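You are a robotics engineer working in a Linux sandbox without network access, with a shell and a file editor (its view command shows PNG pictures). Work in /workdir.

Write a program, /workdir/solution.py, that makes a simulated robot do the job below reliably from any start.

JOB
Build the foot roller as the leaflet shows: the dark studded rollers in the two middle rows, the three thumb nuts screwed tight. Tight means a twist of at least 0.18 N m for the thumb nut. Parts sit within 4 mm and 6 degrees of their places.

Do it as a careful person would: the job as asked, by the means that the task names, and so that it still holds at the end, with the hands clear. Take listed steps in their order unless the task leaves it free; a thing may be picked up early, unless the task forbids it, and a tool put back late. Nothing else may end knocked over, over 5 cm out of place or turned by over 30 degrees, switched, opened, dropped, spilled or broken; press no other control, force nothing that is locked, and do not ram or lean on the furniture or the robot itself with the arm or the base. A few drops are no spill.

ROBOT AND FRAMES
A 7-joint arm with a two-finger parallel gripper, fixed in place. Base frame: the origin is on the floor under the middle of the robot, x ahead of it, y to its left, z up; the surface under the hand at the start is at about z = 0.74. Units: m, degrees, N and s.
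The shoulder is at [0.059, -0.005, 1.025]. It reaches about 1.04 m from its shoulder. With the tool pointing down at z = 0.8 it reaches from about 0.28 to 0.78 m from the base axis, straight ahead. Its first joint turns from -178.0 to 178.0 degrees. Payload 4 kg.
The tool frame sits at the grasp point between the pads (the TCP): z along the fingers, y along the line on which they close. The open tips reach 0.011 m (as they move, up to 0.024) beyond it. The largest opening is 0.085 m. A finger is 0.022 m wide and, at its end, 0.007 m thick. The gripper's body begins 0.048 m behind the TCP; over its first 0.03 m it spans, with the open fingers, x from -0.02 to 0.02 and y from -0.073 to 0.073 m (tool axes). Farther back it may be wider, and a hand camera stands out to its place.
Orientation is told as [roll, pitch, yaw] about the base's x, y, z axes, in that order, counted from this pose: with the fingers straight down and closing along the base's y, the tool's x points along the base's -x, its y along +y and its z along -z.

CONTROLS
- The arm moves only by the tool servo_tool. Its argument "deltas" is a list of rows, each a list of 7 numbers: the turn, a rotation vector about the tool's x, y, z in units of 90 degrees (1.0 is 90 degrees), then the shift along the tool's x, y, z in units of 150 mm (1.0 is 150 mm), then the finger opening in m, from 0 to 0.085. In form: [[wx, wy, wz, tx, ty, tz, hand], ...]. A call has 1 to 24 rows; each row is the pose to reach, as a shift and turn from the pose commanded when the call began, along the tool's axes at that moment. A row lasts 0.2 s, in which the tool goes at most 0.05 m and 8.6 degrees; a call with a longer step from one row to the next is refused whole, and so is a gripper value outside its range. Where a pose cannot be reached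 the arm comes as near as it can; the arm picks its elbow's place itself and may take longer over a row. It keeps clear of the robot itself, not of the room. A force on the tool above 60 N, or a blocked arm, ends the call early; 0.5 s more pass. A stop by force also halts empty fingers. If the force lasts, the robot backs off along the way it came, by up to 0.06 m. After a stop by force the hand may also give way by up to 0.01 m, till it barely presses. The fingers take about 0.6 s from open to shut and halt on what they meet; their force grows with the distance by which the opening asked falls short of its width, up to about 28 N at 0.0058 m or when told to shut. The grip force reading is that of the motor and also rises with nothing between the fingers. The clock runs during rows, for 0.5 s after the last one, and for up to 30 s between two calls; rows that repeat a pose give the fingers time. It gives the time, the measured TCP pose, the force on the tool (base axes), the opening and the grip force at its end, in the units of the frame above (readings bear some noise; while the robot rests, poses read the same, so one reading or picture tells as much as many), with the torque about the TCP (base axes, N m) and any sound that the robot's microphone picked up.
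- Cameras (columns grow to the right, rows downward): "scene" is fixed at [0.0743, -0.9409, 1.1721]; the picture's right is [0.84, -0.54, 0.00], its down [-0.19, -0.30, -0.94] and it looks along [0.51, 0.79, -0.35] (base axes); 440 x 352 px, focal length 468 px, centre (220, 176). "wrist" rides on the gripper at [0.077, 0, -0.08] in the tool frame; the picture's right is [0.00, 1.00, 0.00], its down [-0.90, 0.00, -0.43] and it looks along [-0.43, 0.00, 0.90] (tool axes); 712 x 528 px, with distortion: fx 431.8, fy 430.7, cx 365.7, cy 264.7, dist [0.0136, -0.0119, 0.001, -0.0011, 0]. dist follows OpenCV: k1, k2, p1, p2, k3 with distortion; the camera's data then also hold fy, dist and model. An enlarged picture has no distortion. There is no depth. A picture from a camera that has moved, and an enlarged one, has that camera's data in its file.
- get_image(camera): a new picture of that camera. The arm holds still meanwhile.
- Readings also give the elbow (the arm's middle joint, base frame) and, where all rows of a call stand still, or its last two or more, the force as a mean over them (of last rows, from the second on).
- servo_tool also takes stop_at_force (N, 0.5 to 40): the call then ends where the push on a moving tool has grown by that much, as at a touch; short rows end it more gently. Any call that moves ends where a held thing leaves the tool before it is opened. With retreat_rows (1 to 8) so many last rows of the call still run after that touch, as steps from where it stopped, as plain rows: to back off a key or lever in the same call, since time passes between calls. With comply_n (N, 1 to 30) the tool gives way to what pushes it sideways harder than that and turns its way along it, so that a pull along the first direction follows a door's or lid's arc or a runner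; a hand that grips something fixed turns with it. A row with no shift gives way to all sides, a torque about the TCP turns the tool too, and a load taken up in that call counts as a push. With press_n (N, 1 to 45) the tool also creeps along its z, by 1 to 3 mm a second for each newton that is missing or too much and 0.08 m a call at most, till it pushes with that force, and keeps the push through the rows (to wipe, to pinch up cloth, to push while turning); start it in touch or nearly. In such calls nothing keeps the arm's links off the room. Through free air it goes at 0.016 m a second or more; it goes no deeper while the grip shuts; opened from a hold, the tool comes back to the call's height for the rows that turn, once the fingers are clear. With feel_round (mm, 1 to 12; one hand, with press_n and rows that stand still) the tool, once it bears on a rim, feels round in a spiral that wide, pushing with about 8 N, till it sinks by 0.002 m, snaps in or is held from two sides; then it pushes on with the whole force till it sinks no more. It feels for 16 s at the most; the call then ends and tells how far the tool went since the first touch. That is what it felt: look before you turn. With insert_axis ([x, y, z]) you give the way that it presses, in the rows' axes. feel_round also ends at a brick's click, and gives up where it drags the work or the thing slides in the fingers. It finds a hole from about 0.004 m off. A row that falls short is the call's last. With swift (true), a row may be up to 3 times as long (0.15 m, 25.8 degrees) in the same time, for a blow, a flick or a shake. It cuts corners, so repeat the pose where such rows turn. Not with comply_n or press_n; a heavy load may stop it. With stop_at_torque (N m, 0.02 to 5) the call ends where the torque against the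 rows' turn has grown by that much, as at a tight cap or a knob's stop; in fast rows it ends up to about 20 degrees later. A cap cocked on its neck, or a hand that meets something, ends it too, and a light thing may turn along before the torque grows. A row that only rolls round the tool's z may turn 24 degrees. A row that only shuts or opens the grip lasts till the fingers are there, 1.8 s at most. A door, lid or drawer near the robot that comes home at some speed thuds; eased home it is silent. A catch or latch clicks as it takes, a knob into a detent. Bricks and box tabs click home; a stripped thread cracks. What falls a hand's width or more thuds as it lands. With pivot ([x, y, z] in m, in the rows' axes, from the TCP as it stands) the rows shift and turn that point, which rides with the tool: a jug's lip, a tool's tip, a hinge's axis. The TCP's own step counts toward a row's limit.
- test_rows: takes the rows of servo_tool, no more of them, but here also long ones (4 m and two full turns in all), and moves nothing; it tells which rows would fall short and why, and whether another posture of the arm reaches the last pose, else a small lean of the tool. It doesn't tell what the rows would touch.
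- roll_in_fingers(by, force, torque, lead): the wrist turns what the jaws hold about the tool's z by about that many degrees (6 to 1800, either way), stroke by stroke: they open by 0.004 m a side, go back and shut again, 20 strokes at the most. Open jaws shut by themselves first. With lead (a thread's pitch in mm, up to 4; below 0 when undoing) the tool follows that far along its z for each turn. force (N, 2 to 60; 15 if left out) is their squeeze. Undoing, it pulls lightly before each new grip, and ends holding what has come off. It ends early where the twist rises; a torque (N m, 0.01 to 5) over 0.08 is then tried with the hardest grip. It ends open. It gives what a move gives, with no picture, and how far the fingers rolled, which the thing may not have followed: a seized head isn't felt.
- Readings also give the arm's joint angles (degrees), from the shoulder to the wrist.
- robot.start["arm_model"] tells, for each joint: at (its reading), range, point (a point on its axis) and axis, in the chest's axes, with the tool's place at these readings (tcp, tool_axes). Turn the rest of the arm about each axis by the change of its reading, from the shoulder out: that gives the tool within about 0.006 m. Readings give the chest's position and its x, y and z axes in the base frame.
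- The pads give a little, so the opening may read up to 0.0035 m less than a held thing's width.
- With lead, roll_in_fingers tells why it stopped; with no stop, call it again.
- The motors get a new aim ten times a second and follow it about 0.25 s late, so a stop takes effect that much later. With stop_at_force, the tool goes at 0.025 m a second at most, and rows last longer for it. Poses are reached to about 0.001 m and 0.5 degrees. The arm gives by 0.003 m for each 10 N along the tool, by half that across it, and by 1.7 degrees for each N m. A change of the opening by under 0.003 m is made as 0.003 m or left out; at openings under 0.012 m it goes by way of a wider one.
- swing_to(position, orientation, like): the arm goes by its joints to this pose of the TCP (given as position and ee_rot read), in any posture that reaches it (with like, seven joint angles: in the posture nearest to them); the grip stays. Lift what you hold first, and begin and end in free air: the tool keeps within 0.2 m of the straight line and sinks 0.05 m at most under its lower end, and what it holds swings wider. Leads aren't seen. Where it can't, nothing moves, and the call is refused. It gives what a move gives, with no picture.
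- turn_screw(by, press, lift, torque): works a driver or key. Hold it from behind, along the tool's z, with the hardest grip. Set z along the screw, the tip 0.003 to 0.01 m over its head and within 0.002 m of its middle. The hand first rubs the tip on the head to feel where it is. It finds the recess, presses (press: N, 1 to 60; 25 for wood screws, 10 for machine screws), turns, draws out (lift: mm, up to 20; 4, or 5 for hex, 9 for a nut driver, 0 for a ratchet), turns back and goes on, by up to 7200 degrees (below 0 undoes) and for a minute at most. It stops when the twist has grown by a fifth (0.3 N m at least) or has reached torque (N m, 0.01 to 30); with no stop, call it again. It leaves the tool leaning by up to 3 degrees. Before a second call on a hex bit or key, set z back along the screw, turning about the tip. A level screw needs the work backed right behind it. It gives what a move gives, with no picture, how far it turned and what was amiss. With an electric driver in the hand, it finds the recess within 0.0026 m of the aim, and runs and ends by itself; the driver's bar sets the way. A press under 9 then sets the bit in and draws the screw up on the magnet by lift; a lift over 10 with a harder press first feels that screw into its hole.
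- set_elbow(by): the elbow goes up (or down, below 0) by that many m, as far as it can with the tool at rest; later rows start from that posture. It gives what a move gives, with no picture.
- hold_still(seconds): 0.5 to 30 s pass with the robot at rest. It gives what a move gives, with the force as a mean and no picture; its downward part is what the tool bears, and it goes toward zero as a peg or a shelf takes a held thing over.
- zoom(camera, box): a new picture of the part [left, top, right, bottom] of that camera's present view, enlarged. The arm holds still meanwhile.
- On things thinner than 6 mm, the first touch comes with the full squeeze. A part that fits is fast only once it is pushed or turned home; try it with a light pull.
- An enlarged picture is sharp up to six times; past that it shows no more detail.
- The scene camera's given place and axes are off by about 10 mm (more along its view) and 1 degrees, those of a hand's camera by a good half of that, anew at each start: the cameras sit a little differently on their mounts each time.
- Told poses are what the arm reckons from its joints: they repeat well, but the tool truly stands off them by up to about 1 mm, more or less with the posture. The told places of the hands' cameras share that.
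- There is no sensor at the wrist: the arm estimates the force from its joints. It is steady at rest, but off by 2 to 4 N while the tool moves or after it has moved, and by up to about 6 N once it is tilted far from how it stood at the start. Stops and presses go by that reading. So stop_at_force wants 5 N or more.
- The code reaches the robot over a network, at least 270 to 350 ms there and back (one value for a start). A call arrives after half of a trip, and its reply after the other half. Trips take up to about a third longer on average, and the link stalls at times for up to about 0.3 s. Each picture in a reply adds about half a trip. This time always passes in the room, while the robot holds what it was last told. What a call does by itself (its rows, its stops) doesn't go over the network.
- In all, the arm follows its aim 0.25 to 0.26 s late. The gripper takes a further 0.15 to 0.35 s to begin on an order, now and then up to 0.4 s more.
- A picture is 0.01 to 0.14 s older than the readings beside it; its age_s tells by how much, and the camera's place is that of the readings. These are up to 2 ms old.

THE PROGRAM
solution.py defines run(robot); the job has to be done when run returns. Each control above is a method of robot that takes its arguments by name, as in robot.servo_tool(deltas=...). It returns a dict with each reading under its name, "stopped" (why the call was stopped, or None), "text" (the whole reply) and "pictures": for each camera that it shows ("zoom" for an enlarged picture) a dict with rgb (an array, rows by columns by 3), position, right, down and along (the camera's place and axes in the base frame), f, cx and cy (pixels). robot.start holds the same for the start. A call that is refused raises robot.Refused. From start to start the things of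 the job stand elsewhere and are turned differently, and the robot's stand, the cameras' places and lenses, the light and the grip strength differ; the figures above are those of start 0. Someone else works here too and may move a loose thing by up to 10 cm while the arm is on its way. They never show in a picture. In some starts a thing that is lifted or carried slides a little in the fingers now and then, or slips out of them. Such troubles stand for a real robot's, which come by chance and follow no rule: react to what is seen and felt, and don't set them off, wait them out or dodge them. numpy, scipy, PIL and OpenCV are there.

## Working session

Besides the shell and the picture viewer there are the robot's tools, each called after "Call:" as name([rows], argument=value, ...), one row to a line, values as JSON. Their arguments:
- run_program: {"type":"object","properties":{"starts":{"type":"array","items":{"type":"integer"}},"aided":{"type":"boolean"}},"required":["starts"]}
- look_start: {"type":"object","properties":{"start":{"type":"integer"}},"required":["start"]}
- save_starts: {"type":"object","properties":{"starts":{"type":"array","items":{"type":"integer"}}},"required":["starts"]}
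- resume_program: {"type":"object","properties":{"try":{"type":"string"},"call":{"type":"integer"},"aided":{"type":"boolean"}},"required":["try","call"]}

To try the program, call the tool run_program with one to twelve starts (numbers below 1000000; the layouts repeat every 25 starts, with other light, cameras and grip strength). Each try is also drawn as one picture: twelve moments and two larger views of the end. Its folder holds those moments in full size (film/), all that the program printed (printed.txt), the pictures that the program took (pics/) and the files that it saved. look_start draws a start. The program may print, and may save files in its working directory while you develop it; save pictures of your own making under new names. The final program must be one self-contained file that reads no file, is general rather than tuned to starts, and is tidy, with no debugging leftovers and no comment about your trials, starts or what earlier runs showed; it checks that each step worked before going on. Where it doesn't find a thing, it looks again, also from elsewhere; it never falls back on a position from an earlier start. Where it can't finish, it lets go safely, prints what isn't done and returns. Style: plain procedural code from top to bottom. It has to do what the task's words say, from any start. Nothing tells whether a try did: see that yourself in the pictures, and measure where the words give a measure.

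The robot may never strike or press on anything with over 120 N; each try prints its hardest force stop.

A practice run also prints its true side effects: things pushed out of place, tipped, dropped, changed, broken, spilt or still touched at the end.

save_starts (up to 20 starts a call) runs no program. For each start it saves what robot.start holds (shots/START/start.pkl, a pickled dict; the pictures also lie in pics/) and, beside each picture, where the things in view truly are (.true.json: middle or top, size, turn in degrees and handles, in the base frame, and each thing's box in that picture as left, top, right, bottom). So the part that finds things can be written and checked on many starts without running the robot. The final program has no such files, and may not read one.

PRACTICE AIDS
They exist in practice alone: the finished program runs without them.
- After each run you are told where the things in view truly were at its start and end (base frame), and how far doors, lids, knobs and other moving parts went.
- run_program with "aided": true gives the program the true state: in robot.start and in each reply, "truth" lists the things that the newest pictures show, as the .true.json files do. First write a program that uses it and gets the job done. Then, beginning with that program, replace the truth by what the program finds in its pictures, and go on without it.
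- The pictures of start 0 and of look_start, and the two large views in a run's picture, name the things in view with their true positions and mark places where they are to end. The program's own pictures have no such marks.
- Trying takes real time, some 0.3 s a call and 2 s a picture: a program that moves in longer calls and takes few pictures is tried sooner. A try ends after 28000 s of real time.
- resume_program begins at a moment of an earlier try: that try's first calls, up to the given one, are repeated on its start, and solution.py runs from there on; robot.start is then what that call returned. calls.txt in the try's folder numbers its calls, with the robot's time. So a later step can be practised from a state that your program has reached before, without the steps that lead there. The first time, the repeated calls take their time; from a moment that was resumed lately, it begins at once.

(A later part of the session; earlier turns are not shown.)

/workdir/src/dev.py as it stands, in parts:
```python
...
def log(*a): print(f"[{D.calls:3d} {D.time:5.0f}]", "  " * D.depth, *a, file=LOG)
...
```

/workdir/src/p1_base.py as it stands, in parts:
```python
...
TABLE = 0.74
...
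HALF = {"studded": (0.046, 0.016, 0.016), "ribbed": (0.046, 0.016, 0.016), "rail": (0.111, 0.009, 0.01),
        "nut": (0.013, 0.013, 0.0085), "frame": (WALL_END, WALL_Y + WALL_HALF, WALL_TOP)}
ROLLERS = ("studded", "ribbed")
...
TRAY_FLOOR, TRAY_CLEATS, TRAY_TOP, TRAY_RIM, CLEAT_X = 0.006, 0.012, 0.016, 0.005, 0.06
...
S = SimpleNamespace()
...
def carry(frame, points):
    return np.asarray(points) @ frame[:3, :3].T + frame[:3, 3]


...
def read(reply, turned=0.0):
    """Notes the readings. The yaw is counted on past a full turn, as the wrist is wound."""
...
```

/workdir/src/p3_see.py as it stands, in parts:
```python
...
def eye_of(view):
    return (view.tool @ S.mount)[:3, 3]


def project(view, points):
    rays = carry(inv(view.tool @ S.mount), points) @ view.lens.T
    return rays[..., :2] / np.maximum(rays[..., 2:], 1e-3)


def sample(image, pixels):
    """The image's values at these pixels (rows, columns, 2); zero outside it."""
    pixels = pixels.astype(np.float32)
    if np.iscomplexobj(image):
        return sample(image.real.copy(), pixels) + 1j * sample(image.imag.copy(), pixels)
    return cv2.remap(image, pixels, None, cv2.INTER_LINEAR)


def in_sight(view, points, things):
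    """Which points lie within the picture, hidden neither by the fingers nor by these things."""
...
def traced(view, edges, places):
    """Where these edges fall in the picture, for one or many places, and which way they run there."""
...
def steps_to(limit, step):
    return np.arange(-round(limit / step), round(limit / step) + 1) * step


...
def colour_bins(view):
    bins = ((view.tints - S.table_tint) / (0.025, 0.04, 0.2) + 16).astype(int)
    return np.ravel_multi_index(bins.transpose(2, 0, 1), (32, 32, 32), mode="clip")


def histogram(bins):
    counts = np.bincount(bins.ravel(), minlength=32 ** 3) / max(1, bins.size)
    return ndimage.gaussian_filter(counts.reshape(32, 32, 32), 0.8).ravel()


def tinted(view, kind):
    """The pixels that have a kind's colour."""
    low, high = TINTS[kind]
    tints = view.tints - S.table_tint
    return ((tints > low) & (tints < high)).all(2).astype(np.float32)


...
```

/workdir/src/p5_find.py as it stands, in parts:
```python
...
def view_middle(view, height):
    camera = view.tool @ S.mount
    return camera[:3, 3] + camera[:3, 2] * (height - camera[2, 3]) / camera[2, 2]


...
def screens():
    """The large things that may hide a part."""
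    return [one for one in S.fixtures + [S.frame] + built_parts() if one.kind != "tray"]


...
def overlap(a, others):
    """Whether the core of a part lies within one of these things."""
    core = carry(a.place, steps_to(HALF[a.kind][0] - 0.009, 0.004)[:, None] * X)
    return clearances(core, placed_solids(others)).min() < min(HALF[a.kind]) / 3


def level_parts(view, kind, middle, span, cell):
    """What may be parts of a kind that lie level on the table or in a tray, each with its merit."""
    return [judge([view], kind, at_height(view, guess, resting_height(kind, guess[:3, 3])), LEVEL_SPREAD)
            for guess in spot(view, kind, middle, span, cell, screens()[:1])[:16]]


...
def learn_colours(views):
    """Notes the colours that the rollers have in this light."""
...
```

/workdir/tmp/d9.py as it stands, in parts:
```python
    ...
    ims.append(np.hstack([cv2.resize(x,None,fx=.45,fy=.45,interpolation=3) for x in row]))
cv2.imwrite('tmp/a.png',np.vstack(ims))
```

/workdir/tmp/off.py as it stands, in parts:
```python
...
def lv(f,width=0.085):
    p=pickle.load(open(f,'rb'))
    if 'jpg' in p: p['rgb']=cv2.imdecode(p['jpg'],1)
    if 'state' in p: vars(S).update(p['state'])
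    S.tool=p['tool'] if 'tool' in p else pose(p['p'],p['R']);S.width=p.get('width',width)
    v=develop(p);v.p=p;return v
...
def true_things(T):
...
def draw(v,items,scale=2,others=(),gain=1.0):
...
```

```bash
cd /workdir; cat src/p5*.py
```

```text
# ---------------------------------------------------------------- finding things

def view_middle(view, height):
    camera = view.tool @ S.mount
    return camera[:3, 3] + camera[:3, 2] * (height - camera[2, 3]) / camera[2, 2]


def on_table(place):
    """The level pose on the table nearest to a frame's, taking the half turn that points away from the robot."""
    return pose([*place[:2, 3], TABLE], turn(nearest_angle(2 * heading(place[:3, 0]), 0) / 2 * Z))


def rise():
    """Lifts the hand clear of everything and brings it to the middle of the table."""
    goal = pose([OVERVIEW[0][0], OVERVIEW[0][1], OVERVIEW_Z], attitude(180, OVERVIEW[0][2]))
    if S.frame and S.tool[2, 3] < OVERVIEW_Z - 0.01:
        travel(pose(goal[:3, 3], S.tool[:3, :3]))
    move(shifted(S.tool, max(0, OVERVIEW_Z - S.tool[2, 3]) * Z))
    swing(goal)


def overview(aside=0.0):
    """Pictures of the whole table from above."""
    rise()
    set_fingers(OPEN)
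    views = []
    for x, y, lean in OVERVIEW:
        move(pose([x - abs(aside) / 2, y + aside, OVERVIEW_Z], attitude(180, lean)))
        views.append(look())
    rise()
    return views


def find_frame(views):
    """The view that shows the frame best and the frame as it shows there, or None."""
    found = []
    for view in views:
        for guess in spot(view, "frame", view_middle(view, TABLE), 0.33, 0.003)[:3]:
            seen = fit([view], "frame", on_table(guess), (0.01, 0.01, 0.01, 1, 1, 3), reaches=(8, 6, 4, 3, 2, 2))
            if seen.match > 0.4 and seen.share > 0.25:
                found.append((view, seen))
    return max(found, key=lambda pair: pair[1].match * pair[1].share ** 0.25, default=None)


def solve_mount(given, sightings):
    """Sets the camera's mount and the frame's place so that they agree with every sighting of the frame."""
    def frame_at(unknowns):
        return S.frame.place @ small_move([*unknowns[6:8], 0, 0, 0, unknowns[8]])

    def errors(unknowns):
        found = [unknowns[:3] / 0.008, unknowns[3:6] / 0.012]
        for tool, seen in sightings:
            off = inv(frame_at(unknowns)) @ tool @ given @ small_move(unknowns[:6]) @ seen
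            found += [off[:3, 3] / 0.0005, Rotation.from_matrix(off[:3, :3]).as_rotvec() / 0.003]
        return np.concatenate(found)

    result = least_squares(errors, np.zeros(9), x_scale=0.01, loss="soft_l1")
    S.mount, S.frame.place = given @ small_move(result.x[:6]), frame_at(result.x)
    return np.sqrt(np.mean(result.fun[6:] ** 2))


def calibrate(view, seen):
    """Finds how the camera truly sits on the hand by looking at the frame from several sides."""
    given = S.mount
    S.frame = thing("frame", on_table(seen.place))
    sightings = [(view.tool, inv(view.tool @ S.mount) @ seen.place)]
    misfit = solve_mount(given, sightings)
    for x, y, z, yaw, lean, toward in FRAME_VIEWS:
        move(shifted(pose([x, y, z], attitude(yaw, lean, toward)), S.frame.place[:3, 3]))
        view = look()
        places = around(S.frame.place, *[steps_to(0.016, 0.001)] * 2, steps_to(0.006, 0.006), [0], [0], [0])
        seen = fit([view], "frame", best_of([view], "frame", places), (0.005, 0.005, 0.005, 1, 1, 1))
        if seen.match > 0.5:
            sightings.append((view.tool, inv(view.tool @ S.mount) @ seen.place))
            misfit = solve_mount(given, sightings)
    if len(sightings) < len(FRAME_VIEWS) or misfit > 2:
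        S.mount, S.frame = given, None
        return False
    S.doubt = 0.001
    return True


def find_leaflet(views):
    """The leaflet, which stands behind the frame, or None."""
    behind = pose(S.frame.place[:3, 3] + (WALL_END + FOOT_X + 0.05) * X)
    places = around(behind, steps_to(0.05, 0.003), steps_to(0.075, 0.003), [0], [0], [0], steps_to(6, 1))
    views = sorted(views, key=lambda view: -seen_edges(view, "leaflet", behind, ())[1])[:3]
    guesses = [best_of([view], "leaflet", places) for view in views]
    for view in views:
        guesses += [fit([view], "leaflet", guess, (0.003, 0.003, 1e-4, 0.01, 0.01, 1)).place for guess in guesses[:3]]
    matches = [np.mean([agreement(view, seen_edges(view, "leaflet", guess, ())[0], [guess])[0] for view in views])
               for guess in guesses]
    return thing("leaflet", guesses[np.argmax(matches)]) if max(matches) > 0.2 else None


def find_trays(views):
    """The green trays, each measured in the picture taken most nearly from above it."""
    found, cell = [], 0.001
    for view in views:
        grid, pixels, free = level_grid(view, view_middle(view, TABLE + TRAY_TOP), 0.33, cell, ())
        green = (sample(tinted(view, "tray"), pixels) * free > 0.5).astype(np.uint8)
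        green = cv2.morphologyEx(green, cv2.MORPH_OPEN, np.ones((3, 3)))
        for contour in cv2.findContours(green, cv2.RETR_EXTERNAL, cv2.CHAIN_APPROX_SIMPLE)[0]:
            middle, size, yaw = cv2.minAreaRect(contour)
            size, yaw = size[::1 - 2 * (round(yaw / 90) % 2)], yaw - 90 * round(yaw / 90)
            if 0.24 < min(size) * cell and max(size) * cell < 0.32:
                place = pose([*grid[0, 0, :2] + np.array(middle) * cell, TABLE], turn(yaw * Z))
                found.append((norm((place[:3, 3] - eye_of(view))[:2]), tray(place, *(np.array(size) + 1) * cell / 2)))
    trays = []
    for _, one in sorted(found, key=lambda pair: pair[0]):
        if all(gap(one.place, other.place)[0] > 0.15 for other in trays):
            trays.append(one)
    return trays


def resting_height(kind, point):
    """The height of the middle of such a part where it lies level there."""
    for one in S.fixtures:
        if one.kind == "tray" and (abs(carry(inv(one.place), point)[:2]) < one.half).all():
            return TABLE + HALF[kind][2] + (TRAY_CLEATS if kind == "rail" else TRAY_FLOOR)
    return TABLE + HALF[kind][2]


def at_height(view, place, height):
    """The place moved along the line of sight to that height."""
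    ray = place[:3, 3] - eye_of(view)
    return shifted(place, ray * (height - place[2, 3]) / ray[2])


def screens():
    """The large things that may hide a part."""
    return [one for one in S.fixtures + [S.frame] + built_parts() if one.kind != "tray"]


def judge(views, kind, guess, spread):
    """Fits a loose part and gives it a merit, which is zero where shape or colour are wrong."""
    seen = fit(views, kind, guess, spread, screens())
    colour = np.mean([tint_share(view, seen) for view in views])
    seen.merit = seen.match * colour * seen.share ** 0.5 * (seen.match > 0.3 and colour > 0.6 and seen.share > 0.35)
    return seen


def overlap(a, others):
    """Whether the core of a part lies within one of these things."""
    core = carry(a.place, steps_to(HALF[a.kind][0] - 0.009, 0.004)[:, None] * X)
    return clearances(core, placed_solids(others)).min() < min(HALF[a.kind]) / 3


def level_parts(view, kind, middle, span, cell):
    """What may be parts of a kind that lie level on the table or in a tray, each with its merit."""
    return [judge([view], kind, at_height(view, guess, resting_height(kind, guess[:3, 3])), LEVEL_SPREAD)
            for guess in spot(view, kind, middle, span, cell, screens()[:1])[:16]]


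def missing(kind):
    return sum(step[0] == kind for step in STEPS) - sum(part.kind == kind for part in S.built + S.loose)


def admit(found):
    """Adds the best of these finds to the loose parts, as long as some are missing."""
    for one in sorted(found, key=lambda one: -one.merit):
        if one.merit > 0 and missing(one.kind) and not overlap(one, [S.frame] + built_parts() + S.loose):
            S.loose.append(one)


def learn_colours(views):
    """Notes the colours that the rollers have in this light."""
    for kind in ROLLERS:
        bins = [colour_bins(view)[ndimage.binary_erosion(silhouette(view, one), iterations=3)]
                for view, one in product(views, S.loose)
                if one.kind == kind and in_sight(view, carry(one.place, skin(one.solids[0], 0.02)), screens()).all()]
        if bins and kind not in S.palettes:
            S.palettes[kind] = histogram(np.concatenate(bins))


def survey(aside):
    """Looks over the table and notes where everything is. Gives the pictures, or none without frame or leaflet."""
    views = overview(aside)
    if not S.fixtures:
        S.table_tint = np.median([view.tints[:300:4, ::4] for view in views[-3:]], (0, 1, 2))
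    sighting = find_frame(views)
    if S.frame is None and not (sighting and calibrate(*sighting)):
        return []
    if sighting and not near(on_table(sighting[1].place), S.frame.place, 0.003, 1):
        S.frame.place = on_table(sighting[1].place)
    leaflet = S.fixtures[0] if S.fixtures else find_leaflet(views)
    if leaflet is None:
        return []
    S.fixtures, S.loose = [leaflet] + find_trays(views), []
    admit([one for view, kind in product(views, GRIPS) if missing(kind)
           for one in level_parts(view, kind, view_middle(view, TABLE + TRAY_FLOOR + HALF[kind][2]), 0.36, 0.002)])
    learn_colours(views)
    return views


def close_views(point):
    """Pictures of a spot from three sides."""
    rolls = np.array([pose(axes=turn(roll * Z)) for roll in range(0, 360, 30)])
    ways = np.array([turn(side * Z) @ turn(lean * Y) for side in range(0, 360, 30) for lean in (10, 22, 35, 50)])
    cameras = np.array([pose(point, way @ FINGERS_DOWN) for way in ways])[:, None] @ rolls
    tools = (cameras @ pose([0, 0.025, -VIEW_DISTANCE]) @ inv(S.mount)).reshape(-1, 4, 4)
    views = []
    for side in (180, 60, -60):
        costs = 20 * norm(ways[:, :, 2] - turn(side * Z) @ turn(22 * Y) @ Z, axis=1)
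        plan = cheapest(tools, costs.repeat(len(rolls)), np.full(len(tools), OPEN))
        if plan and travel(plan.tool, OPEN):
            views.append(look())
    return views


def evidence(views, kind, points):
    """How strongly the pictures show a part not yet known at each of these points: from -1 to 1."""
    known = S.fixtures[:1] + [one for one in built_parts() + S.loose if one.kind == kind]
    votes = np.zeros((len(views), len(points)))
    for view, row in zip(views, votes):
        image = 2 * likeness(view, kind) - 1
        for one in known:
            image[ndimage.binary_dilation(silhouette(view, one), iterations=2) & (image > 0)] = 0
        image = cv2.GaussianBlur(image, (0, 0), 0.5 * min(HALF[kind]) * view.lens[0, 0] / (eye_of(view)[2] - TABLE))
        row[:] = ndimage.map_coordinates(image, project(view, points).T[::-1], order=0)
    likely = np.flatnonzero(votes.max(0) > 0)
    if len(likely):
        votes[:, likely] *= [in_sight(view, points[likely], screens()) for view in views]
        votes[:, likely[clearances(points[likely], placed_solids(surroundings())) < min(HALF[kind]) - 0.005]] = -1
    return votes.sum(0) / (0.5 + (abs(votes) > 1e-6).sum(0))


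def suspects(views, kind, low, high, cell):
    """The likeliest places between two corners for a part that lies in any way, best first."""
    grid = np.stack(np.meshgrid(*map(np.arange, low, high, [cell] * 3), indexing="ij"), -1)
    half = HALF[kind][0] - 0.009
    border = int(half / cell) + 2
    field = np.pad(evidence(views, kind, grid.reshape(-1, 3)).reshape(grid.shape[:3]), border)
    field[:, :, :border] = -1
    step = np.degrees(cell / half)
    ways = around(pose(), [0], [0], [0], [0], [0], np.arange(0, 180, step))[:, None] @ around(
        pose(), [0], [0], [0], [0], steps_to(min(45, np.degrees(0.04 / half)), step), [0])
    ways = ways.reshape(-1, 4, 4)[:1 if kind == "nut" else None]
    cores = np.rint(ways[:, None, :3, 0] * steps_to(half, half / 5)[:, None] / cell).astype(int)
    strides = np.array(field.strides) // field.itemsize
    middles = np.argsort(-field.ravel())[:min(2000, (field > 0).sum())]
    scores = np.array([field.ravel()[middle + cores @ strides].mean(1) for middle in middles]).reshape(-1, len(ways))
    points = low + cell * (np.transpose(np.unravel_index(middles, field.shape)) - border)
    found = []
    for best in np.argsort(-scores.max(1)):
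        one = thing(kind, shifted(ways[scores[best].argmax()], points[best]))
        if len(found) < 4 and scores[best].max() > 0.05 and not overlap(one, found):
            found.append(one)
    return found


def settle(views, guess):
    """Fits a part that lies in any way, from a rough guess. Gives the best few fits."""
    kind, half = guess.kind, HALF[guess.kind][0]
    if kind == "nut":
        places = [pose(guess.place[:3, 3], turn(side * Z) @ turn(tilt * Y)) for tilt in range(0, 181, 30)
                  for side in np.arange(0, 360, 360 / round(1 + 11 * np.sin(np.radians(tilt))))]
        places = [best_of(views, kind, around(place, *[steps_to(0.009, 0.0015)] * 3, [0], [0], [0]), screens())
                  for place in places]
    else:
        places, angle = [], np.degrees(0.0015 / half)
        for roll in steps_to(60, 30) if kind == "rail" else [0]:
            place = guess.place @ pose(axes=turn(roll * X))
            for _ in range(2):
                place = best_of(views, kind, around(place, steps_to(0.015, 0.003), steps_to(0.0045, 0.0015),
                                                    steps_to(0.009, 0.003), [0], steps_to(6 * angle, 2 * angle),
                                                    steps_to(3 * angle, angle)), screens(), blur=2.5)
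            places.append(best_of(views, kind, around(place, steps_to(0.03, 0.0015), *[steps_to(0.001, 0.001)] * 2,
                                                      [0], [0], [0]), screens()))
    found = [fit(views, kind, place, FREE_SPREAD[kind], screens(), (5, 3)) for place in places]
    return [judge(views, kind, one.place, FREE_SPREAD[kind]) for one in sorted(found, key=lambda one: -one.match)[:3]]


def examine(kind, point):
    """Looks closely round a spot for parts of a kind, however they lie."""
    point = np.r_[point[:2], TABLE + 0.035]
    views = close_views(point)
    if len(views) < 2:
        return
    seen = fit(views, "frame", S.frame.place, (0.002, 0.002, 0.0005, 0.1, 0.1, 0.7))
    if seen.match > 0.35 and seen.share > 0.3:
        S.frame.place = seen.place
    for guess in suspects(views, kind, point - (0.15, 0.15, 0.029), point + (0.15, 0.15, 0.055), 0.004):
        if missing(kind) and not overlap(guess, S.loose):
            admit(settle(views, guess))


def take_stock(kind, point, aside):
    """Finds out anew where things are. Parts of this kind that have moved are looked at closely, first near a point."""
    before = S.loose
    views = survey(aside)
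    moved = [one for one in S.loose if one.kind == kind and all(gap(one.place, old.place)[0] > 0.004 for old in before)]
    S.loose = [one for one in S.loose if not any(one is other for other in moved)]
    points = [one.place[:3, 3] for one in suspects(views, kind, *WORK_SPACE, 0.007)[:3] + moved] + [point]
    for number, point in enumerate(points):
        if missing(kind) and all(norm((point - other)[:2]) > 0.05 for other in points[:number]):
            examine(kind, point)
    admit(moved)
```

```bash
cd /workdir; cat src/p6*.py src/dev.py src/stress.py; cat tmp/d7.py tmp/d8.py tmp/off.py tmp/lg.sh tmp/ev.sh
```

```text
# ---------------------------------------------------------------- the steps

def holding():
    return S.held is not None and S.width > 0.012


def in_fingers(kind, place):
    """A part in the tool frame once the jaws have centred and squared it."""
    x, z = place[:3, 0] * (1, 0, 1), place[:3, 2] * (1, 0, 1)
    if kind == "nut":
        x, z = (np.cross(-Y, z), z) if S.width > 0.021 else (X, Y * np.sign(place[1, 2]))
    elif kind == "rail" and abs(place[1, 2]) > 0.7:
        z = Y
    else:
        z = np.cross(x, Y) * -np.sign(x[0])
    x, z = x / norm(x), z / norm(z)
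    return thing(kind, pose(place[:3, 3] * (1, 0, 1), np.c_[x, np.cross(z, x), z]))


def straighten():
    """Brings the arm back to its usual posture if it has drifted from it."""
    if abs(S.joints[2]) > 40 or abs(S.joints[4]) > 60 or S.joints[5] < 0:
        rise()


def see_again(part):
    """Finds a loose part again from close by; it may have been moved."""
    view = look()
    kind, point = part.kind, part.place[:3, 3]
    level = abs(point[2] - resting_height(kind, point)) < 0.002 and part.place[2, 2] > 0.99
    same = judge([view], kind, part.place, LEVEL_SPREAD if level else np.divide(FREE_SPREAD[kind], 3))
    found = level_parts(view, kind, np.r_[point[:2], resting_height(kind, point)], 0.2, 0.001) if level else []
    others = [one for one in built_parts() + S.loose if one is not part] + [S.frame]
    best = max([same] + [one for one in found if not overlap(one, others)], key=lambda one: one.merit)
    if best.merit > 0:
        unmoved = gap(same.place, part.place)[0] < 0.004 and same.merit > 0.8 * best.merit
        part.place = (same if unmoved else best).place
    return best.merit > 0


def reach_for(part, grasp):
    """Brings the open fingers round a loose part. Gives the grasp as it was last planned, or None."""
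    for _ in range(4):
        if not travel(raised(grasp.tool, LOOK_UP), grasp.opening):
            break
        grasp = plan_grasp(part) if see_again(part) else None
        if grasp is None:
            return None
        if near(raised(grasp.tool, LOOK_UP), S.tool, 0.006, 8) and grasp.opening == S.opening:
            align(raised(grasp.tool, LOOK_UP))
            move(grasp.tool, step=0.005, touch=7)
            if gap(S.tool, grasp.tool)[0] < 0.004 and align(grasp.tool):
                return grasp
            move(raised(S.tool, LOOK_UP))
            break
    S.missed.append(grasp.tool)
    return None


def pick(part, grasp):
    """Takes a loose part. Tells whether the fingers hold it firmly enough to build it in."""
    grasp = reach_for(part, grasp)
    S.loose = [one for one in S.loose if one is not part]
    if grasp is None:
        return False
    set_fingers(0)
    S.held = in_fingers(part.kind, inv(S.tool) @ part.place)
    if not holding():
        S.missed.append(grasp.tool)
        return False
    lift = max(LOOK_UP, GRIPS[part.kind].hover)
    return move(shifted(S.tool, lift * Z), step=0.015) and holding() and grasp.firm


def release():
    """Opens the fingers a little and draws them up."""
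    opening = GRIPS[S.held.kind].opening
    S.held = None
    set_fingers(opening)
    move(raised(S.tool, LOOK_UP), step=0.01)


def see_held(view):
    """Finds where the part now sits in the fingers; it may have slid."""
    kind, guess = S.held.kind, view.tool @ S.held.place
    seen = fit([view], kind, guess, (0.001, 0.0006, 0.0005, 0.3, 0.7, 0.3))
    places = around(guess, steps_to(0.02, 0.001), [0], steps_to(0.012, 0.002), [0], steps_to(24, 3), [0])
    slid = fit([view], kind, best_of([view], kind, places), (0.003, 0.0006, 0.003, 0.3, 3, 0.3))
    if slid.match > seen.match + 0.04:
        seen = slid
    if seen.match > 0.25:
        S.held.place = inv(view.tool) @ seen.place
    return seen.match > 0.25


def see_frame(view, *others):
    """Finds the frame, with what is built into it, as it shows from here behind these things."""
    spread = (0.002, 0.002, 0.0006, 0.15, 0.15, 0.7)
    guess = on_table(S.frame.place)
    seen = fit([view], "frame", guess, spread, others)
    places = around(guess, *[steps_to(0.012, 0.001)] * 2, [0], [0], [0], steps_to(3, 1))
    pushed = fit([view], "frame", best_of([view], "frame", places, others), spread, others)
    if pushed.match > seen.match + 0.04:
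        seen = pushed
    if seen.match > 0.3:
        S.frame.place = seen.place
    return seen.match > 0.3


def insert(seat):
    """Sets the held part into its seat. Tells whether it went all the way down."""
    hover = GRIPS[S.held.kind].hover * Z
    plan = plan_seating(S.frame.place @ seat)
    for _ in range(5):
        if plan is None or not travel(shifted(plan.tool, hover)) or not holding():
            return False
        view = look()
        if not (holding() and see_held(view) and see_frame(view, thing(S.held.kind, S.tool @ S.held.place))):
            return False
        plan = plan_seating(S.frame.place @ seat)
        if plan is None or not near(shifted(plan.tool, hover), S.tool, 0.005, 4):
            continue
        align(shifted(plan.tool, hover))
        if holding():
            move(shifted(plan.tool, -0.001 * Z), step=0.004, touch=6)
        if not holding():
            return False
        move(shifted(S.tool, -PRESS * Z), step=0.002)
        proud = S.tool[2, 3] - plan.tool[2, 3]
        move(shifted(S.tool, PRESS / 2 * Z))
        if proud < 0.002:
            return holding()
        move(shifted(S.tool, hover - proud * Z), step=0.01)
    return False


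def lies_in(part, seat, slack=0.0):
    """Whether a part lies in that seat, or no more than the slack above it."""
    off = inv(S.frame.place @ seat) @ part.place
    upright = off[2, 2] if part.kind == "nut" else abs(off[0, 0])
    unrolled = part.kind != "rail" or abs(off[2, 2]) > 0.95
    return abs(off[:2, 3]).max() < 0.0035 and -0.0035 < off[2, 3] < 0.0035 + slack and upright > 0.996 and unrolled


def sits_right(kind, seat):
    """Looks whether a part that has been let go lies in its seat."""
    view = look()
    see_frame(view, thing(kind, S.frame.place @ seat))
    seen = fit([view], kind, S.frame.place @ seat, (0.002, 0.002, 0.002, 2, 2, 2), [S.frame], reaches=(10, 6, 4, 3, 2))
    return seen.match > 0.25 and tint_share(view, seen) > 0.6 and lies_in(seen, seat)


def twist(point, by, torque):
    """Turns the nut with the tool at that point. Tells whether the twist rose to that torque."""
    if not align(pose(point, attitude(S.yaw))):
        return False
    reply = S.robot.roll_in_fingers(by=by, force=15, torque=torque, lead=NUT_LEAD)
    read(reply, reply["joint angles"][-1] - S.joints[-1])
    S.opening = round(S.width, 3)
    return "torque asked" in (reply["stopped"] or "")


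def tighten(seat):
    """Screws the nut that sits on a stud down till it is tight. Tells whether it is."""
    straighten()
    point = carry(S.frame.place @ seat, (TIP - 0.002) * Z)
    grip = pose(point, attitude(easy_yaw(point)))
    if not (travel(raised(grip, LOOK_UP), NUT_GRIP.opening) and see_frame(look())):
        return False
    grip[:3, 3] = point = carry(S.frame.place @ seat, (TIP - 0.002) * Z)
    align(raised(grip, LOOK_UP))
    move(grip, step=0.005, touch=7)
    tight = (near(S.tool, grip, 0.004, 3) and any(twist(point, 720, SNUG_TORQUE) for _ in range(5))
             and any(twist(point, 45, torque) for torque in TIGHT_TORQUES))
    set_fingers(max(S.opening, NUT_GRIP.opening))
    move(raised(S.tool, LOOK_UP), step=0.01)
    return tight


def rests(kind):
    """The ways in which a part may be set down, best first: each with the height of its middle."""
    ways = [pose(HALF[kind][2] * Z, turn(yaw * Z)) for yaw in (90, 45, 135)]
    if kind == "nut":
        ways += [pose(KNURL * Z, turn(yaw * Z) @ turn(90 * Y)) for yaw in (90, -90, 0, 180)]
    if kind == "rail":
        ways += [pose(0.0134 * Z, turn(90 * Z) @ turn(roll * X)) for roll in (52, -52)]
    return ways


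def put_aside():
    """Sets what the fingers hold down on a free spot of the table and lets go."""
    if holding():
        placed = placed_solids(surroundings())
        spots = [np.array([x, y, TABLE]) for x in (0.43, 0.39) for y in steps_to(0.45, 0.05)]
        spots.sort(key=lambda point: norm(point - S.tool[:3, 3]))
        for way, point in product(rests(S.held.kind), spots):
            rest = shifted(way, point)
            free = distances(carry(rest, skin(solids(S.held.kind)[0], 0.01)), placed).min() > 0.03
            plan = plan_seating(rest) if free else None
            if plan and travel(shifted(plan.tool, LOOK_UP / 2 * Z)):
                move(shifted(plan.tool, -0.012 * Z), step=0.004, touch=6)
                break
            if not holding():
                break
    if S.held:
        release()


def build_in(steps):
    """Does one of these steps, which all take the same kind of part. Gives the step that is done, or None."""
    kind = steps[0].kind
    slack = NUT_TRAVEL * (kind == "nut")
    parts = [one for one in S.loose if one.kind == kind]
    part, step = next(((part, step) for part, step in product(parts, steps) if lies_in(part, step.seat, slack)),
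                      (None, steps[0]))
    if part:
        S.loose = [one for one in S.loose if one is not part]
    else:
        # What lies on top of something goes first, then what is nearest.
        parts.sort(key=lambda one: (one.place[2, 3] < resting_height(kind, one.place[:3, 3]) + 0.004,
                                    gap(one.place, S.frame.place @ step.seat)[0]))
        straighten()
        part, grasp = next(((part, grasp) for part in parts if (grasp := plan_grasp(part))), (None, None))
        if not (part and pick(part, grasp) and insert(shifted(step.seat, slack * Z))):
            return None
        release()
        if kind != "nut":
            return step if sits_right(kind, step.seat) else None
    return step if kind != "nut" or tighten(step.seat) and sits_right(kind, step.seat) else None


def run(robot):
    S.robot, S.opening, S.held, S.frame = robot, OPEN, None, None
    S.fixtures, S.loose, S.built, S.missed, S.palettes = [], [], [], [], {}
    S.yaw = easy_yaw(np.array(robot.start["position"])) + robot.start["joint angles"][-1]
    read(robot.start)
    camera = robot.start["pictures"]["wrist"]
    S.mount = inv(S.tool) @ pose(camera["position"], np.c_[camera["right"], camera["down"], camera["along"]])
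    S.doubt = 0.006

    steps = [SimpleNamespace(kind=kind, seat=pose(place, turn(yaw * Z))) for kind, place, yaw in STEPS]
    failures = 0 if any(survey(aside) for aside in ASIDES) else ATTEMPTS
    while steps and failures < ATTEMPTS:
        done = build_in([step for step in steps if step.kind == steps[0].kind])
        if done:
            S.built, S.missed = S.built + [done], []
            steps, failures = [step for step in steps if step is not done], 0
        else:
            put_aside()
            take_stock(steps[0].kind, S.tool[:3, 3], ASIDES[failures % len(ASIDES)])
            failures += 1
    rise()
    print("Not done: " + ", ".join(step.kind for step in steps) if steps else "The foot roller is built.")


# ================================================================ development wrapper (not in the final program)
import pickle, time, traceback
np.set_printoptions(precision=1, suppress=True, linewidth=200)
LOG = open("log.txt", "w", buffering=1)
D = SimpleNamespace(n=0, calls=0, time=0, truth=None, depth=0, notes=[])
def log(*a): print(f"[{D.calls:3d} {D.time:5.0f}]", "  " * D.depth, *a, file=LOG)
def _rel(a, b):
    d = inv(a) @ b
    return np.r_[d[:3, 3] * 1000, Rotation.from_matrix(d[:3, :3]).as_rotvec(degrees=True)]
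def _tool(t):
    y, l = yaw_and_lean(t[:3, :3])
    return f"{t[:3,3]*1000} y{y:.0f} l{norm(l):.0f}"
def _true(kind, p):
    T = [t for t in D.truth or [] if kind in t["name"] and "leaflet" not in t["name"]]
    if not T: return ""
    t = min(T, key=lambda t: norm(np.array(t["centre"]) - p))
    return f"err {(p - t['centre'])*1000} (tilt {t['tilt']} yaw {t['yaw']})"
class Spy:
    def __init__(s, r): s.r, s.start = r, r.start; s.Refused = r.Refused
    def __getattr__(s, name):
        def call(**k):
            D.calls += 1
            r = globals()["stress"](s.r, k) if name == "servo_tool" and "stress" in globals() else getattr(s.r, name)(**k)
            D.time = r.get("time_s", D.time)
            if name == "get_image":
                D.n += 1; D.truth = r.get("truth")
                p = dict(r["pictures"]["wrist"]); p["jpg"] = cv2.imencode(".png", p.pop("rgb"))[1]
                st = {k: v for k, v in vars(S).items() if k != "robot"}
                pickle.dump(dict(p, tool=S.tool, width=S.width, truth=D.truth, state=st), open(f"v{D.n:03d}.pkl", "wb"))
            if name == "servo_tool" and len(k["deltas"]) == 3 and abs(norm(k["deltas"][-1][3:6]) * 0.15 - PRESS) < 1e-5: log("press", r["force"], r["position"])
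            if name == "roll_in_fingers": log("roll:", r["stopped"], r.get("fingers rolled"), r["position"], r["torque"], r["gripper_width"], repr(r["text"][-160:]) if not r.get("fingers rolled") else "")
            elif r.get("stopped"): log("STOP", name, r["stopped"][8:42], r["position"], r["force"], r["gripper_width"])
            if "sound" in r and r["sound"]: log("SOUND", r["sound"]); D.notes.append(f"sound@{D.calls}")
            return r
        return call
def _wrap(name, after=None, before=None, quiet=False):
    f = globals()[name]
    def g(*a, **k):
        if before: before(*a, **k)
        D.depth += 1; t = time.process_time()
        r = f(*a, **k)
        D.depth -= 1; t = time.process_time() - t
        if r is False or r is None and name.startswith("plan"): D.notes.append(f"{name}@{D.calls}")
        if not quiet or not r: log(name, r if isinstance(r, (bool, np.bool_)) or r is None else "", after(r, *a, **k) if after else "", f"cpu{t:.0f}" if t > 4 else "")
        return r
    globals()[name] = g
_fit = fit
def fit(*a, **k):
    r = _fit(*a, **k); D.fits = getattr(D, "fits", [])[-3:] + [r]; return r
_wrap("survey", lambda r, *a: f"v{D.n} missing {[missing(k) for k in GRIPS]} least merit {min([p.merit for p in S.loose], default=0):.2f}")
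_wrap("calibrate", lambda r, *a: f"mount {S.mount[:3,3]*1000} frame {S.frame and S.frame.place[:2,3]*1000}")
_wrap("plan_grasp", lambda r, p: r and f"{_tool(r.tool)} open {r.opening:.3f} stretch {stretch(r.tool):.3f}", quiet=True)
def _desc(p):
    ax = p.place[:3, 2 if p.kind == "nut" else 0]
    return f"{p.kind[:3]}{p.place[:3,3]*1000} ax{(ax*100).round()} zz{p.place[2,2]:.2f} m{p.match:.2f}/{p.merit:.2f} {_true(p.kind, p.place[:3,3])}"
def _e(*a): D.l0 = list(S.loose)
_wrap("examine", lambda r, k, p: f"v{D.n} at {p[:2]*1000} -> " + " | ".join(_desc(q) for q in S.loose if not any(q is o for o in D.l0)), _e)
_wrap("take_stock", lambda r, k, *a: f"missing {[missing(k) for k in GRIPS]}")
_wrap("put_aside", lambda r: _tool(S.tool))
_wrap("plan_seating", quiet=True)
_wrap("travel", lambda r, g, *a: f"{_tool(g)} at {_tool(S.tool)}", quiet=True)
_wrap("see_again", lambda r, p: f"v{D.n} {p.place[:3,3]*1000} {_true(p.kind, p.place[:3,3])} tool {_tool(S.tool)} j{S.joints.round()}")
def _b(v): D.h0 = S.held.place.copy()
_wrap("see_held", lambda r, v: f"v{D.n} slid {_rel(D.h0, S.held.place)} m {D.fits[-2].match:.2f}/{D.fits[-1].match:.2f} {_true(S.held.kind, (v.tool@S.held.place)[:3,3])}", _b)
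def _c(v, *a): D.f0 = S.frame.place.copy()
_wrap("see_frame", lambda r, v, *a: f"v{D.n} {_rel(D.f0, S.frame.place)} m {D.fits[-2].match:.2f}/{D.fits[-1].match:.2f} {_true('frame', S.frame.place[:3,3]+0.0345*Z)}", _c)
_wrap("pick", lambda r, p, g: f"w {S.width} {_tool(S.tool)} firm {g.firm}", quiet=True)
_wrap("insert", lambda r, s: f"{_tool(S.tool)} j{S.joints.round()} off {(carry(inv(S.frame.place@s), (S.tool@S.held.place)[:3,3]))*1000 if S.held else ''}")
_wrap("sits_right", lambda r, k, s: f"{_rel(S.frame.place@s, D.fits[-1].place)} m {D.fits[-1].match:.2f} {_true(k, (S.frame.place@s)[:3,3])}")
_wrap("tighten")
_wrap("build_in", None, lambda s: log("---", s[0].kind, s[0].seat[:3,3]*1000), quiet=True)
_run = run
def run(robot):
    try: _run(Spy(robot))
    except Exception: log(traceback.format_exc()); print(traceback.format_exc()[-600:])
    print("notes:", " ".join(D.notes)[:300], "| pics", D.n, "calls", D.calls, "cpu", round(time.process_time()))

# ---- dev only: lets go of the carried part somewhere along its way, to practise the recovery
STRESS = SimpleNamespace(rng=None, held=None, left=0, count={}, p=0.75, most=2)
def stress(robot, k):
    rows = np.array(k["deltas"])
    T = STRESS
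    if T.rng is None: T.rng = np.random.default_rng(int(robot.start["pictures"]["wrist"]["rgb"].sum()) + 1)
    if not holding() or rows[0, 6] > 0: return robot.servo_tool(**k)
    if T.held is not S.held:
        T.held, n = S.held, len(S.built)
        T.count[n] = T.count.get(n, 0) + 1
        far = norm((S.tool[:3, 3] - S.frame.place[:3, 3])[:2])
        T.left = T.rng.uniform(0.04, 0.12 + far) if T.count[n] <= T.most and T.rng.random() < (T.p if T.count[n] == 1 else 0.3) else 9
    lengths = np.cumsum(norm(np.diff(np.vstack([np.zeros(3), rows[:, 3:6] * 0.15]), axis=0), axis=1))
    if lengths[-1] < T.left or "stop_at_force" in k and k["stop_at_force"] < 8:
        T.left -= lengths[-1]
        return robot.servo_tool(**k)
    i = int(np.searchsorted(lengths, T.left))
    rows = rows[:i + 4]
    rows[max(0, i - 1):, 6] = S.width + 0.008
    T.left = 9
    robot.servo_tool(deltas=rows.tolist())
    r = dict(robot.servo_tool(deltas=[[0, 0, 0, 0, 0, 0, S.width + 0.008]] * 2))
    r["gripper_width"], r["stopped"] = 0.0, "stopped STRESS drop"
    return r
exec(open('/workdir/tmp/off.py').read())
import re
def learn(run):
    vs=[lv(f'runs/{run}/v{i:03d}.pkl') for i in range(1,8)]
    lv(f'runs/{run}/v012.pkl'); S.palettes={}; learn_colours(vs); return S.palettes,S.table_tint
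def truth_err(one,v):
    T=[t for t in v if one.kind in t['name'] and 'tray' not in t['name']]
    t=min(T,key=lambda t:norm(np.array(t['centre'])-one.place[:3,3]))
    return ((one.place[:3,3]-t['centre'])*1000).round().astype(int)
for run in sys.argv[1:]:
    run,*only=re.split('[:,]',run)
    H,tt=learn(run); kind=None; sv=None; seen_sv=set()
    for ln in open(f'runs/{run}/log.txt'):
        if m:=re.search(r'--- (\w+)',ln): kind=m[1]
        if m:=re.search(r'survey .*v(\d+)',ln): sv=int(m[1])
        if m:=re.search(r'examine None v(\d+) at \[\s*(\S+)\s+([-\d.]+)',ln):
            n=int(m[1])
            if sv in seen_sv or only and str(n) not in only: continue
            seen_sv.add(sv)
            t0=time.time()
            ov=[lv(f'runs/{run}/v{i:03d}.pkl') for i in range(sv-6,sv+1)]
            vs=[lv(f'runs/{run}/v{i:03d}.pkl') for i in range(max(sv+1,n-2),n+1)]; S.palettes,S.table_tint=H,tt
            T=[t for v in vs+ov for t in v.p['truth']]
            su=suspects(ov,kind,*WORK_SPACE,.007); t1=time.time()
            point=np.r_[float(m[2])/1000,float(m[3])/1000,TABLE+.035]
            g=suspects(vs,kind,point-(.15,.15,.029),point+(.15,.15,.055),.004); t2=time.time()
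            out=[]
            for q in g[:2]:
                r=max(settle(vs,q),key=lambda o:o.merit+.01*o.match); out.append(f'{truth_err(q,T)}->{truth_err(r,T)} m{r.match:.2f}/{r.merit:.2f}')
            print(run[-2:],n,kind[:3],missing(kind),'ov',*[truth_err(q,T) for q in su[:2]],'|',' | '.join(out),f't{t1-t0:.0f}/{t2-t1:.0f}/{time.time()-t2:.0f}',flush=True)
exec(open('/workdir/tmp/off.py').read())
import re
def learn(run):
    vs=[lv(f'runs/{run}/v{i:03d}.pkl') for i in range(1,8)]
    lv(f'runs/{run}/v012.pkl'); S.palettes={}; learn_colours(vs); return S.palettes,S.table_tint
def share(v,one,m):
    half=HALF[one.kind]
    points = carry(one.place, np.array(list(product(np.linspace(-0.8, 0.8, 12), steps_to(0.6, 0.3), [0]))) * half)
    points = points[in_sight(v, points, screens()[:1])]
    return sample(m, project(v, points)[None]).mean() if len(points)>30 else None
for run in sys.argv[1:]:
    H,tt=learn(run); R={k:[] for k in ROLLERS}
    for f in sorted(glob.glob(f'runs/{run}/v*.pkl'))[12:50]:
        v=lv(f); S.palettes,S.table_tint=H,tt
        for k in ROLLERS:
            m=likeness(v,k)
            for one in true_things(v.p['truth']):
                if one.kind==k and one.place[2,3]<.775 and norm(one.place[:3,3]-eye_of(v))<.5 and (one.place[2,3]-eye_of(v)[2])/norm(one.place[:3,3]-eye_of(v))<-.7:
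                    s=share(v,one,m)
                    if s is not None: R[k].append(s)
    print(run,*[(k,len(R[k]),np.percentile(R[k],[0,3,10,50])) for k in R])
import pickle,glob,time,sys,os
exec(''.join(open(f).read() for f in sorted(glob.glob('/workdir/src/p[0-9]*.py'))))
np.set_printoptions(precision=2,suppress=True,linewidth=200)
NOM=np.array([[0,1,0],[-0.9023,0,-0.4312],[-0.4312,0,0.9023]])
NOMINAL=pose([0.077,0,-0.08],NOM.T)
def mount8():
    x=np.r_[np.array([-5.3,3.5,-5.6])/1000,np.radians([-0.41,-0.22,0.48])]
    return pose(NOMINAL[:3,3]+NOM.T@x[:3],(Rotation.from_rotvec(x[3:]).as_matrix()@NOM).T)
S.mount=NOMINAL;S.built=[];S.missed=[];S.palettes={};S.doubt=0.001
def lv(f,width=0.085):
    p=pickle.load(open(f,'rb'))
    if 'jpg' in p: p['rgb']=cv2.imdecode(p['jpg'],1)
    if 'state' in p: vars(S).update(p['state'])
    S.tool=p['tool'] if 'tool' in p else pose(p['p'],p['R']);S.width=p.get('width',width)
    v=develop(p);v.p=p;return v
def kind_of(n):
    return {'frame':'frame','rail':'rail','nut':'nut','leaflet':'leaflet'}.get(n.split()[-1],n.split()[0])
def true_things(T):
    out=[]
    for t in T:
        k=kind_of(t['name']);c=np.array(t['centre'],float)
        if k=='frame': out.append(thing(k,pose([c[0],c[1],TABLE],turn(Z*(t['yaw']+90)))))
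        elif k=='rail': out.append(thing(k,pose(c,turn(Z*(t['yaw']+90)))))
        elif k=='leaflet': out.append(thing(k,pose(c,turn(Z*(t['yaw']+90))@turn(Y*30))))
        elif k in HALF: out.append(thing(k,pose(c,turn(Z*t['yaw']))))
    return out
def draw(v,items,scale=2,others=(),gain=1.0):
    im=np.clip(v.image[:,:,::-1]*115*gain,0,255).astype(np.uint8)
    im=cv2.resize(im,None,fx=scale,fy=scale,interpolation=2)
    for it in items:
        e,_=seen_edges(v,it.kind,it.place,[o for o in others if o is not it])
        if not len(e):continue
        px,w=traced(v,e,it.place)
        for p,d in zip(px,w):
            q=(p+0.5)*scale-0.5
            cv2.line(im,tuple(np.rint((q-d*1.5)*16).astype(int)),tuple(np.rint((q+d*1.5)*16).astype(int)),(255,255,0),1,cv2.LINE_AA,4)
    return im
def rel(a,b):
    d=inv(a)@b
    return np.r_[d[:3,3]*1000,Rotation.from_matrix(d[:3,:3]).as_rotvec(degrees=True)]
#!/bin/bash
# lg.sh run from to
awk -v a=$2 -v b=$3 '{n=substr($0,2,index($0,"]")-2); split(n,x," "); if (x[1]+0>=a && x[1]+0<=b) print}' /workdir/runs/$1/log.txt | sed 's/  */ /g' | cut -c1-${4:-170}
#!/bin/bash
# ev.sh run [from] [to]: the mishaps of a run
/workdir/tmp/lg.sh $1 ${2:-0} ${3:-99999} 230 | grep -E "STOP.*(left the|over|blocked)|STOP.*drop|examine|False|plan_\w+ None|SOUND|Trace|Error|take_stock.*[1-9],|take_stock.*[1-9]\]" | grep -v "insert False\|travel False.*at.*XX" | uniq | sed 's/servo_tool //; s/examine None/ex/; s/ cpu[0-9]*//'
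```

```bash
cd /workdir; ls runs; cat > tmp/d10.py <<'EOF'
exec(open('/workdir/tmp/off.py').read())
import re
def learn(run):
    vs=[lv(f'runs/{run}/v{i:03d}.pkl') for i in range(1,8)]
    lv(f'runs/{run}/v012.pkl'); S.palettes={}; learn_colours(vs); return S.palettes,S.table_tint
def share(v,one,m):
    half=HALF[one.kind]
    points = carry(one.place, np.array(list(product(np.linspace(-0.8, 0.8, 12), steps_to(0.6, 0.3), [0]))) * half)
    points = points[in_sight(v, points, ())]
    return sample(m, project(v, points)[None]).mean() if len(points) else 0
def lk(view,kind,rib,k):
    bins = colour_bins(view)
    usual = (S.palettes[kind] > 0.7 * histogram(bins) + 1e-5)[bins]
    f = tinted(view, kind) * usual * (cv2.GaussianBlur(abs(view.grain), (0, 0), 5) > rib)
    return cv2.morphologyEx(f.astype(np.float32), cv2.MORPH_CLOSE, np.ones((k,k))) if k else f
# in overviews: candidates from level_parts, true or false, with the shares
for run in sys.argv[1:]:
    H,tt=learn(run); svs=[]
    for ln in open(f'runs/{run}/log.txt'):
        if m:=re.search(r'survey .*v(\d+)',ln): svs.append(int(m[1]))
    R={(k,t):[] for k in ROLLERS for t in (0,1)}
    for sv in svs[1:5]:
        ov=[lv(f'runs/{run}/v{i:03d}.pkl') for i in range(sv-6,sv+1)]; S.palettes,S.table_tint=H,tt
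        for v in ov:
            for k in ROLLERS:
                ms=[lk(v,k,*a) for a in ((.3,0),(.3,7),(.25,7))]
                for one in level_parts(v,k,view_middle(v,TABLE+TRAY_FLOOR+HALF[k][2]),.36,.002):
                    if one.merit>0 and not overlap(one,[S.frame]):
                        T=[t for t in v.p['truth'] if k in t['name'] and 'tray' not in t['name']]
                        ok=any(norm(np.array(t['centre'])-one.place[:3,3])<.006 for t in T)
                        nearby=any(norm(np.array(t['centre'])-one.place[:3,3])<.06 for t in T)
                        if ok or not nearby: R[k,int(ok)].append([one.match,one.merit]+[share(v,one,m) for m in ms])
    for key,r in R.items():
        if r: print(run,key,len(r),'min',np.min(r,0),'max',np.max(r,0))
EOF
OMP_NUM_THREADS=1 python tmp/d10.py 017_start8 016_start20 2>&1 | tail; ls runs | tail -8
```

```text
002_start1
004_start5
005_start8
006_start8
007_start8
008_start8
009_start20
009_start22
009_start3
009_start5
009_start6
009_start9
010_start8
011_start8
012_start8
013_start8
014_start11
014_start13
014_start15
014_start20
014_start23
014_start3
015_start20
016_start20
016_start23
017_start15
017_start8
017_start8 ('studded', 0) 22 min [0.3  0.23 0.24 0.29 0.29] max [0.43 0.43 0.88 0.93 0.93]
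017_start8 ('studded', 1) 25 min [0.35 0.28 0.88 1.   1.  ] max [0.6  0.59 1.   1.   1.  ]
017_start8 ('ribbed', 0) 1 min [0.31 0.21 0.31 0.4  0.4 ] max [0.31 0.21 0.31 0.4  0.4 ]
017_start8 ('ribbed', 1) 37 min [0.41 0.33 0.83 1.   1.  ] max [0.63 0.62 1.   1.   1.  ]
016_start20 ('studded', 1) 2 min [0.35 0.31 0.97 1.   1.  ] max [0.48 0.46 0.99 1.   1.  ]
016_start20 ('ribbed', 1) 12 min [0.55 0.38 0.97 1.   1.  ] max [0.64 0.61 1.   1.   1.  ]
014_start20
014_start23
014_start3
015_start20
016_start20
016_start23
017_start15
017_start8
```

```bash
cd /workdir; cat >> tmp/d10.py <<'EOF'
EOF
cat > tmp/d11.py <<'EOF'
src=open('/workdir/tmp/d10.py').read().split('# in overviews')[0]; exec(src)
run='017_start8'
H,tt=learn(run); svs=[]
for ln in open(f'runs/{run}/log.txt'):
    if m:=re.search(r'survey .*v(\d+)',ln): svs.append(int(m[1]))
tiles=[]
for sv in svs[1:5]:
    ov=[lv(f'runs/{run}/v{i:03d}.pkl') for i in range(sv-6,sv+1)]; S.palettes,S.table_tint=H,tt
    for n,v in enumerate(ov):
        k='studded'; m=lk(v,k,.3,7)
        for one in level_parts(v,k,view_middle(v,TABLE+TRAY_FLOOR+HALF[k][2]),.36,.002):
            if one.merit>0 and not overlap(one,[S.frame]):
                T=[t for t in v.p['truth'] if k in t['name'] and 'tray' not in t['name']]
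                nearby=any(norm(np.array(t['centre'])-one.place[:3,3])<.06 for t in T)
                if not nearby:
                    im=draw(v,[one],1); c=project(v,one.place[:3,3]).astype(int)
                    im=np.pad(im,((80,80),(80,80),(0,0)))[c[1]:c[1]+160,c[0]:c[0]+160].copy()
                    cv2.putText(im,f'{sv-6+n} {one.match:.2f} {share(v,one,m):.2f}',(2,12),0,.45,(255,255,255),1)
                    tiles.append(im)
tiles+= [tiles[0]*0]*(-len(tiles)%6)
cv2.imwrite('tmp/a.png',np.vstack([np.hstack(tiles[i:i+6]) for i in range(0,len(tiles),6)]))
EOF
OMP_NUM_THREADS=1 python tmp/d11.py
```

```text
(no output)
```

View /workdir/tmp/a.png

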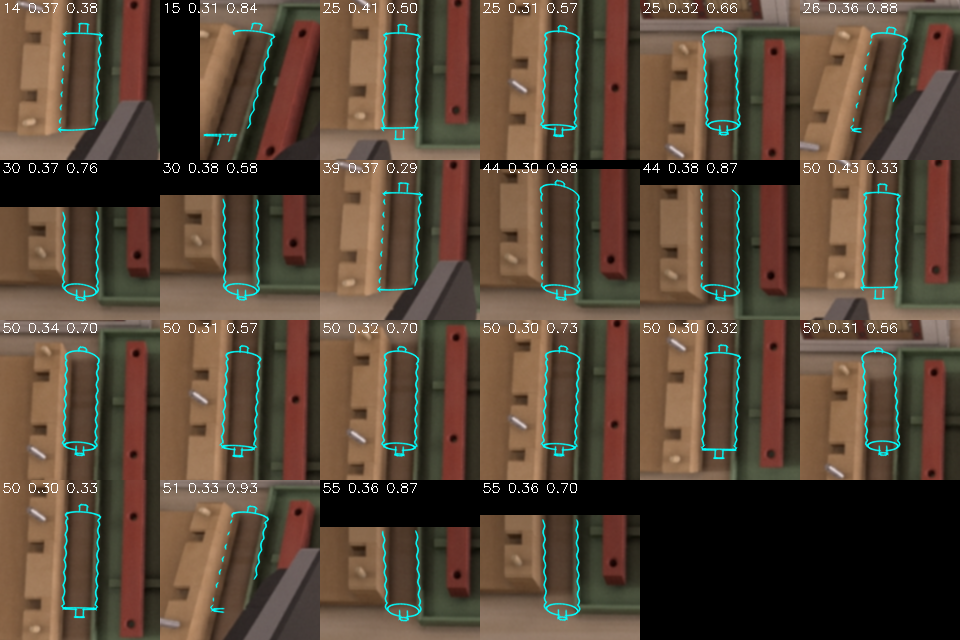

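```bash
cd /workdir; cat > tmp/d12.py <<'EOF'
src=open('/workdir/tmp/d10.py').read().split('# in overviews')[0]; exec(src)
def ribs(v,one):
    half=HALF[one.kind]
    pts=np.array(list(product(np.linspace(-0.8, 0.8, 60), steps_to(0.5, 0.25), [0]))) * half
    pts=pts[in_sight(v, carry(one.place,pts), screens()[:1])]
    if len(pts)<30: return None
    px,way=traced(v,np.c_[pts,np.tile(X,(len(pts),1))],one.place)
    g=sample(v.grain,px[None])[0]
    return (abs(g)-(g*(way[:,0]-1j*way[:,1])**2).real).mean()/2
for run in sys.argv[1:]:
    H,tt=learn(run); svs=[]
    for ln in open(f'runs/{run}/log.txt'):
        if m:=re.search(r'survey .*v(\d+)',ln): svs.append(int(m[1]))
    R={(k,t):[] for k in ROLLERS for t in (0,1,2)}
    for sv in svs[1:4]:
        ov=[lv(f'runs/{run}/v{i:03d}.pkl') for i in range(sv-6,sv+1)]; S.palettes,S.table_tint=H,tt
        for v in ov:
            for k in ROLLERS:
                for one in level_parts(v,k,view_middle(v,TABLE+TRAY_FLOOR+HALF[k][2]),.36,.002):
                    if one.merit>0 and not overlap(one,[S.frame]):
                        T=[t for t in v.p['truth'] if k in t['name'] and 'tray' not in t['name']]
                        ok=any(norm(np.array(t['centre'])-one.place[:3,3])<.006 for t in T)
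                        nearby=any(norm(np.array(t['centre'])-one.place[:3,3])<.06 for t in T)
                        if (ok or not nearby) and ribs(v,one): R[k,int(ok)].append(ribs(v,one))
    for f in sorted(glob.glob(f'runs/{run}/v*.pkl'))[11:50]:
        v=lv(f)
        if S.frame is None or not S.fixtures: continue
        for one in true_things(v.p['truth']):
            if one.kind in ROLLERS and one.place[2,3]<.775 and norm(one.place[:3,3]-eye_of(v))<.5 and (one.place[2,3]-eye_of(v)[2])/norm(one.place[:3,3]-eye_of(v))<-.7:
                s=ribs(v,one)
                if s: R[one.kind,2].append(s)
    print(run,*[f'{key[0][:3]}{key[1]} n{len(r)} {np.percentile(r,[0,10,50,100])}' for key,r in R.items() if r])
EOF
(OMP_NUM_THREADS=1 python tmp/d12.py 017_start8 016_start20 014_start3 014_start13 > tmp/o1.txt 2>&1 &  OMP_NUM_THREADS=1 python tmp/d12.py 017_start15 016_start23 014_start11 > tmp/o2.txt 2>&1; wait); cat tmp/o1.txt tmp/o2.txt
```

```text
017_start8 stu0 n11 [0.02 0.03 0.04 0.12] stu1 n21 [0.14 0.15 0.2  0.27] stu2 n73 [0.11 0.13 0.17 0.33] rib0 n1 [0.03 0.03 0.03 0.03] rib1 n28 [0.26 0.29 0.32 0.35] rib2 n59 [0.25 0.27 0.31 0.36]
016_start20 stu1 n2 [0.16 0.17 0.18 0.19] stu2 n55 [0.1  0.14 0.19 0.32] rib1 n12 [0.26 0.32 0.36 0.39] rib2 n45 [0.17 0.26 0.33 0.44]
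014_start3 stu2 n64 [0.09 0.14 0.2  0.31] rib2 n35 [0.13 0.2  0.23 0.36]
014_start13 stu2 n65 [0.1  0.14 0.21 0.29] rib2 n33 [0.12 0.2  0.23 0.33]
017_start15 stu0 n8 [0.03 0.03 0.03 0.03] stu1 n7 [0.13 0.14 0.18 0.22] stu2 n51 [0.12 0.13 0.18 0.27] rib1 n31 [0.27 0.28 0.31 0.36] rib2 n40 [0.2  0.26 0.31 0.36]
016_start23 stu0 n5 [0.03 0.03 0.04 0.04] stu2 n57 [0.08 0.13 0.2  0.28] rib1 n2 [0.23 0.24 0.25 0.27] rib2 n37 [0.16 0.21 0.26 0.39]
014_start11 stu2 n58 [0.09 0.13 0.2  0.29] rib2 n32 [0.15 0.2  0.23 0.36]
```

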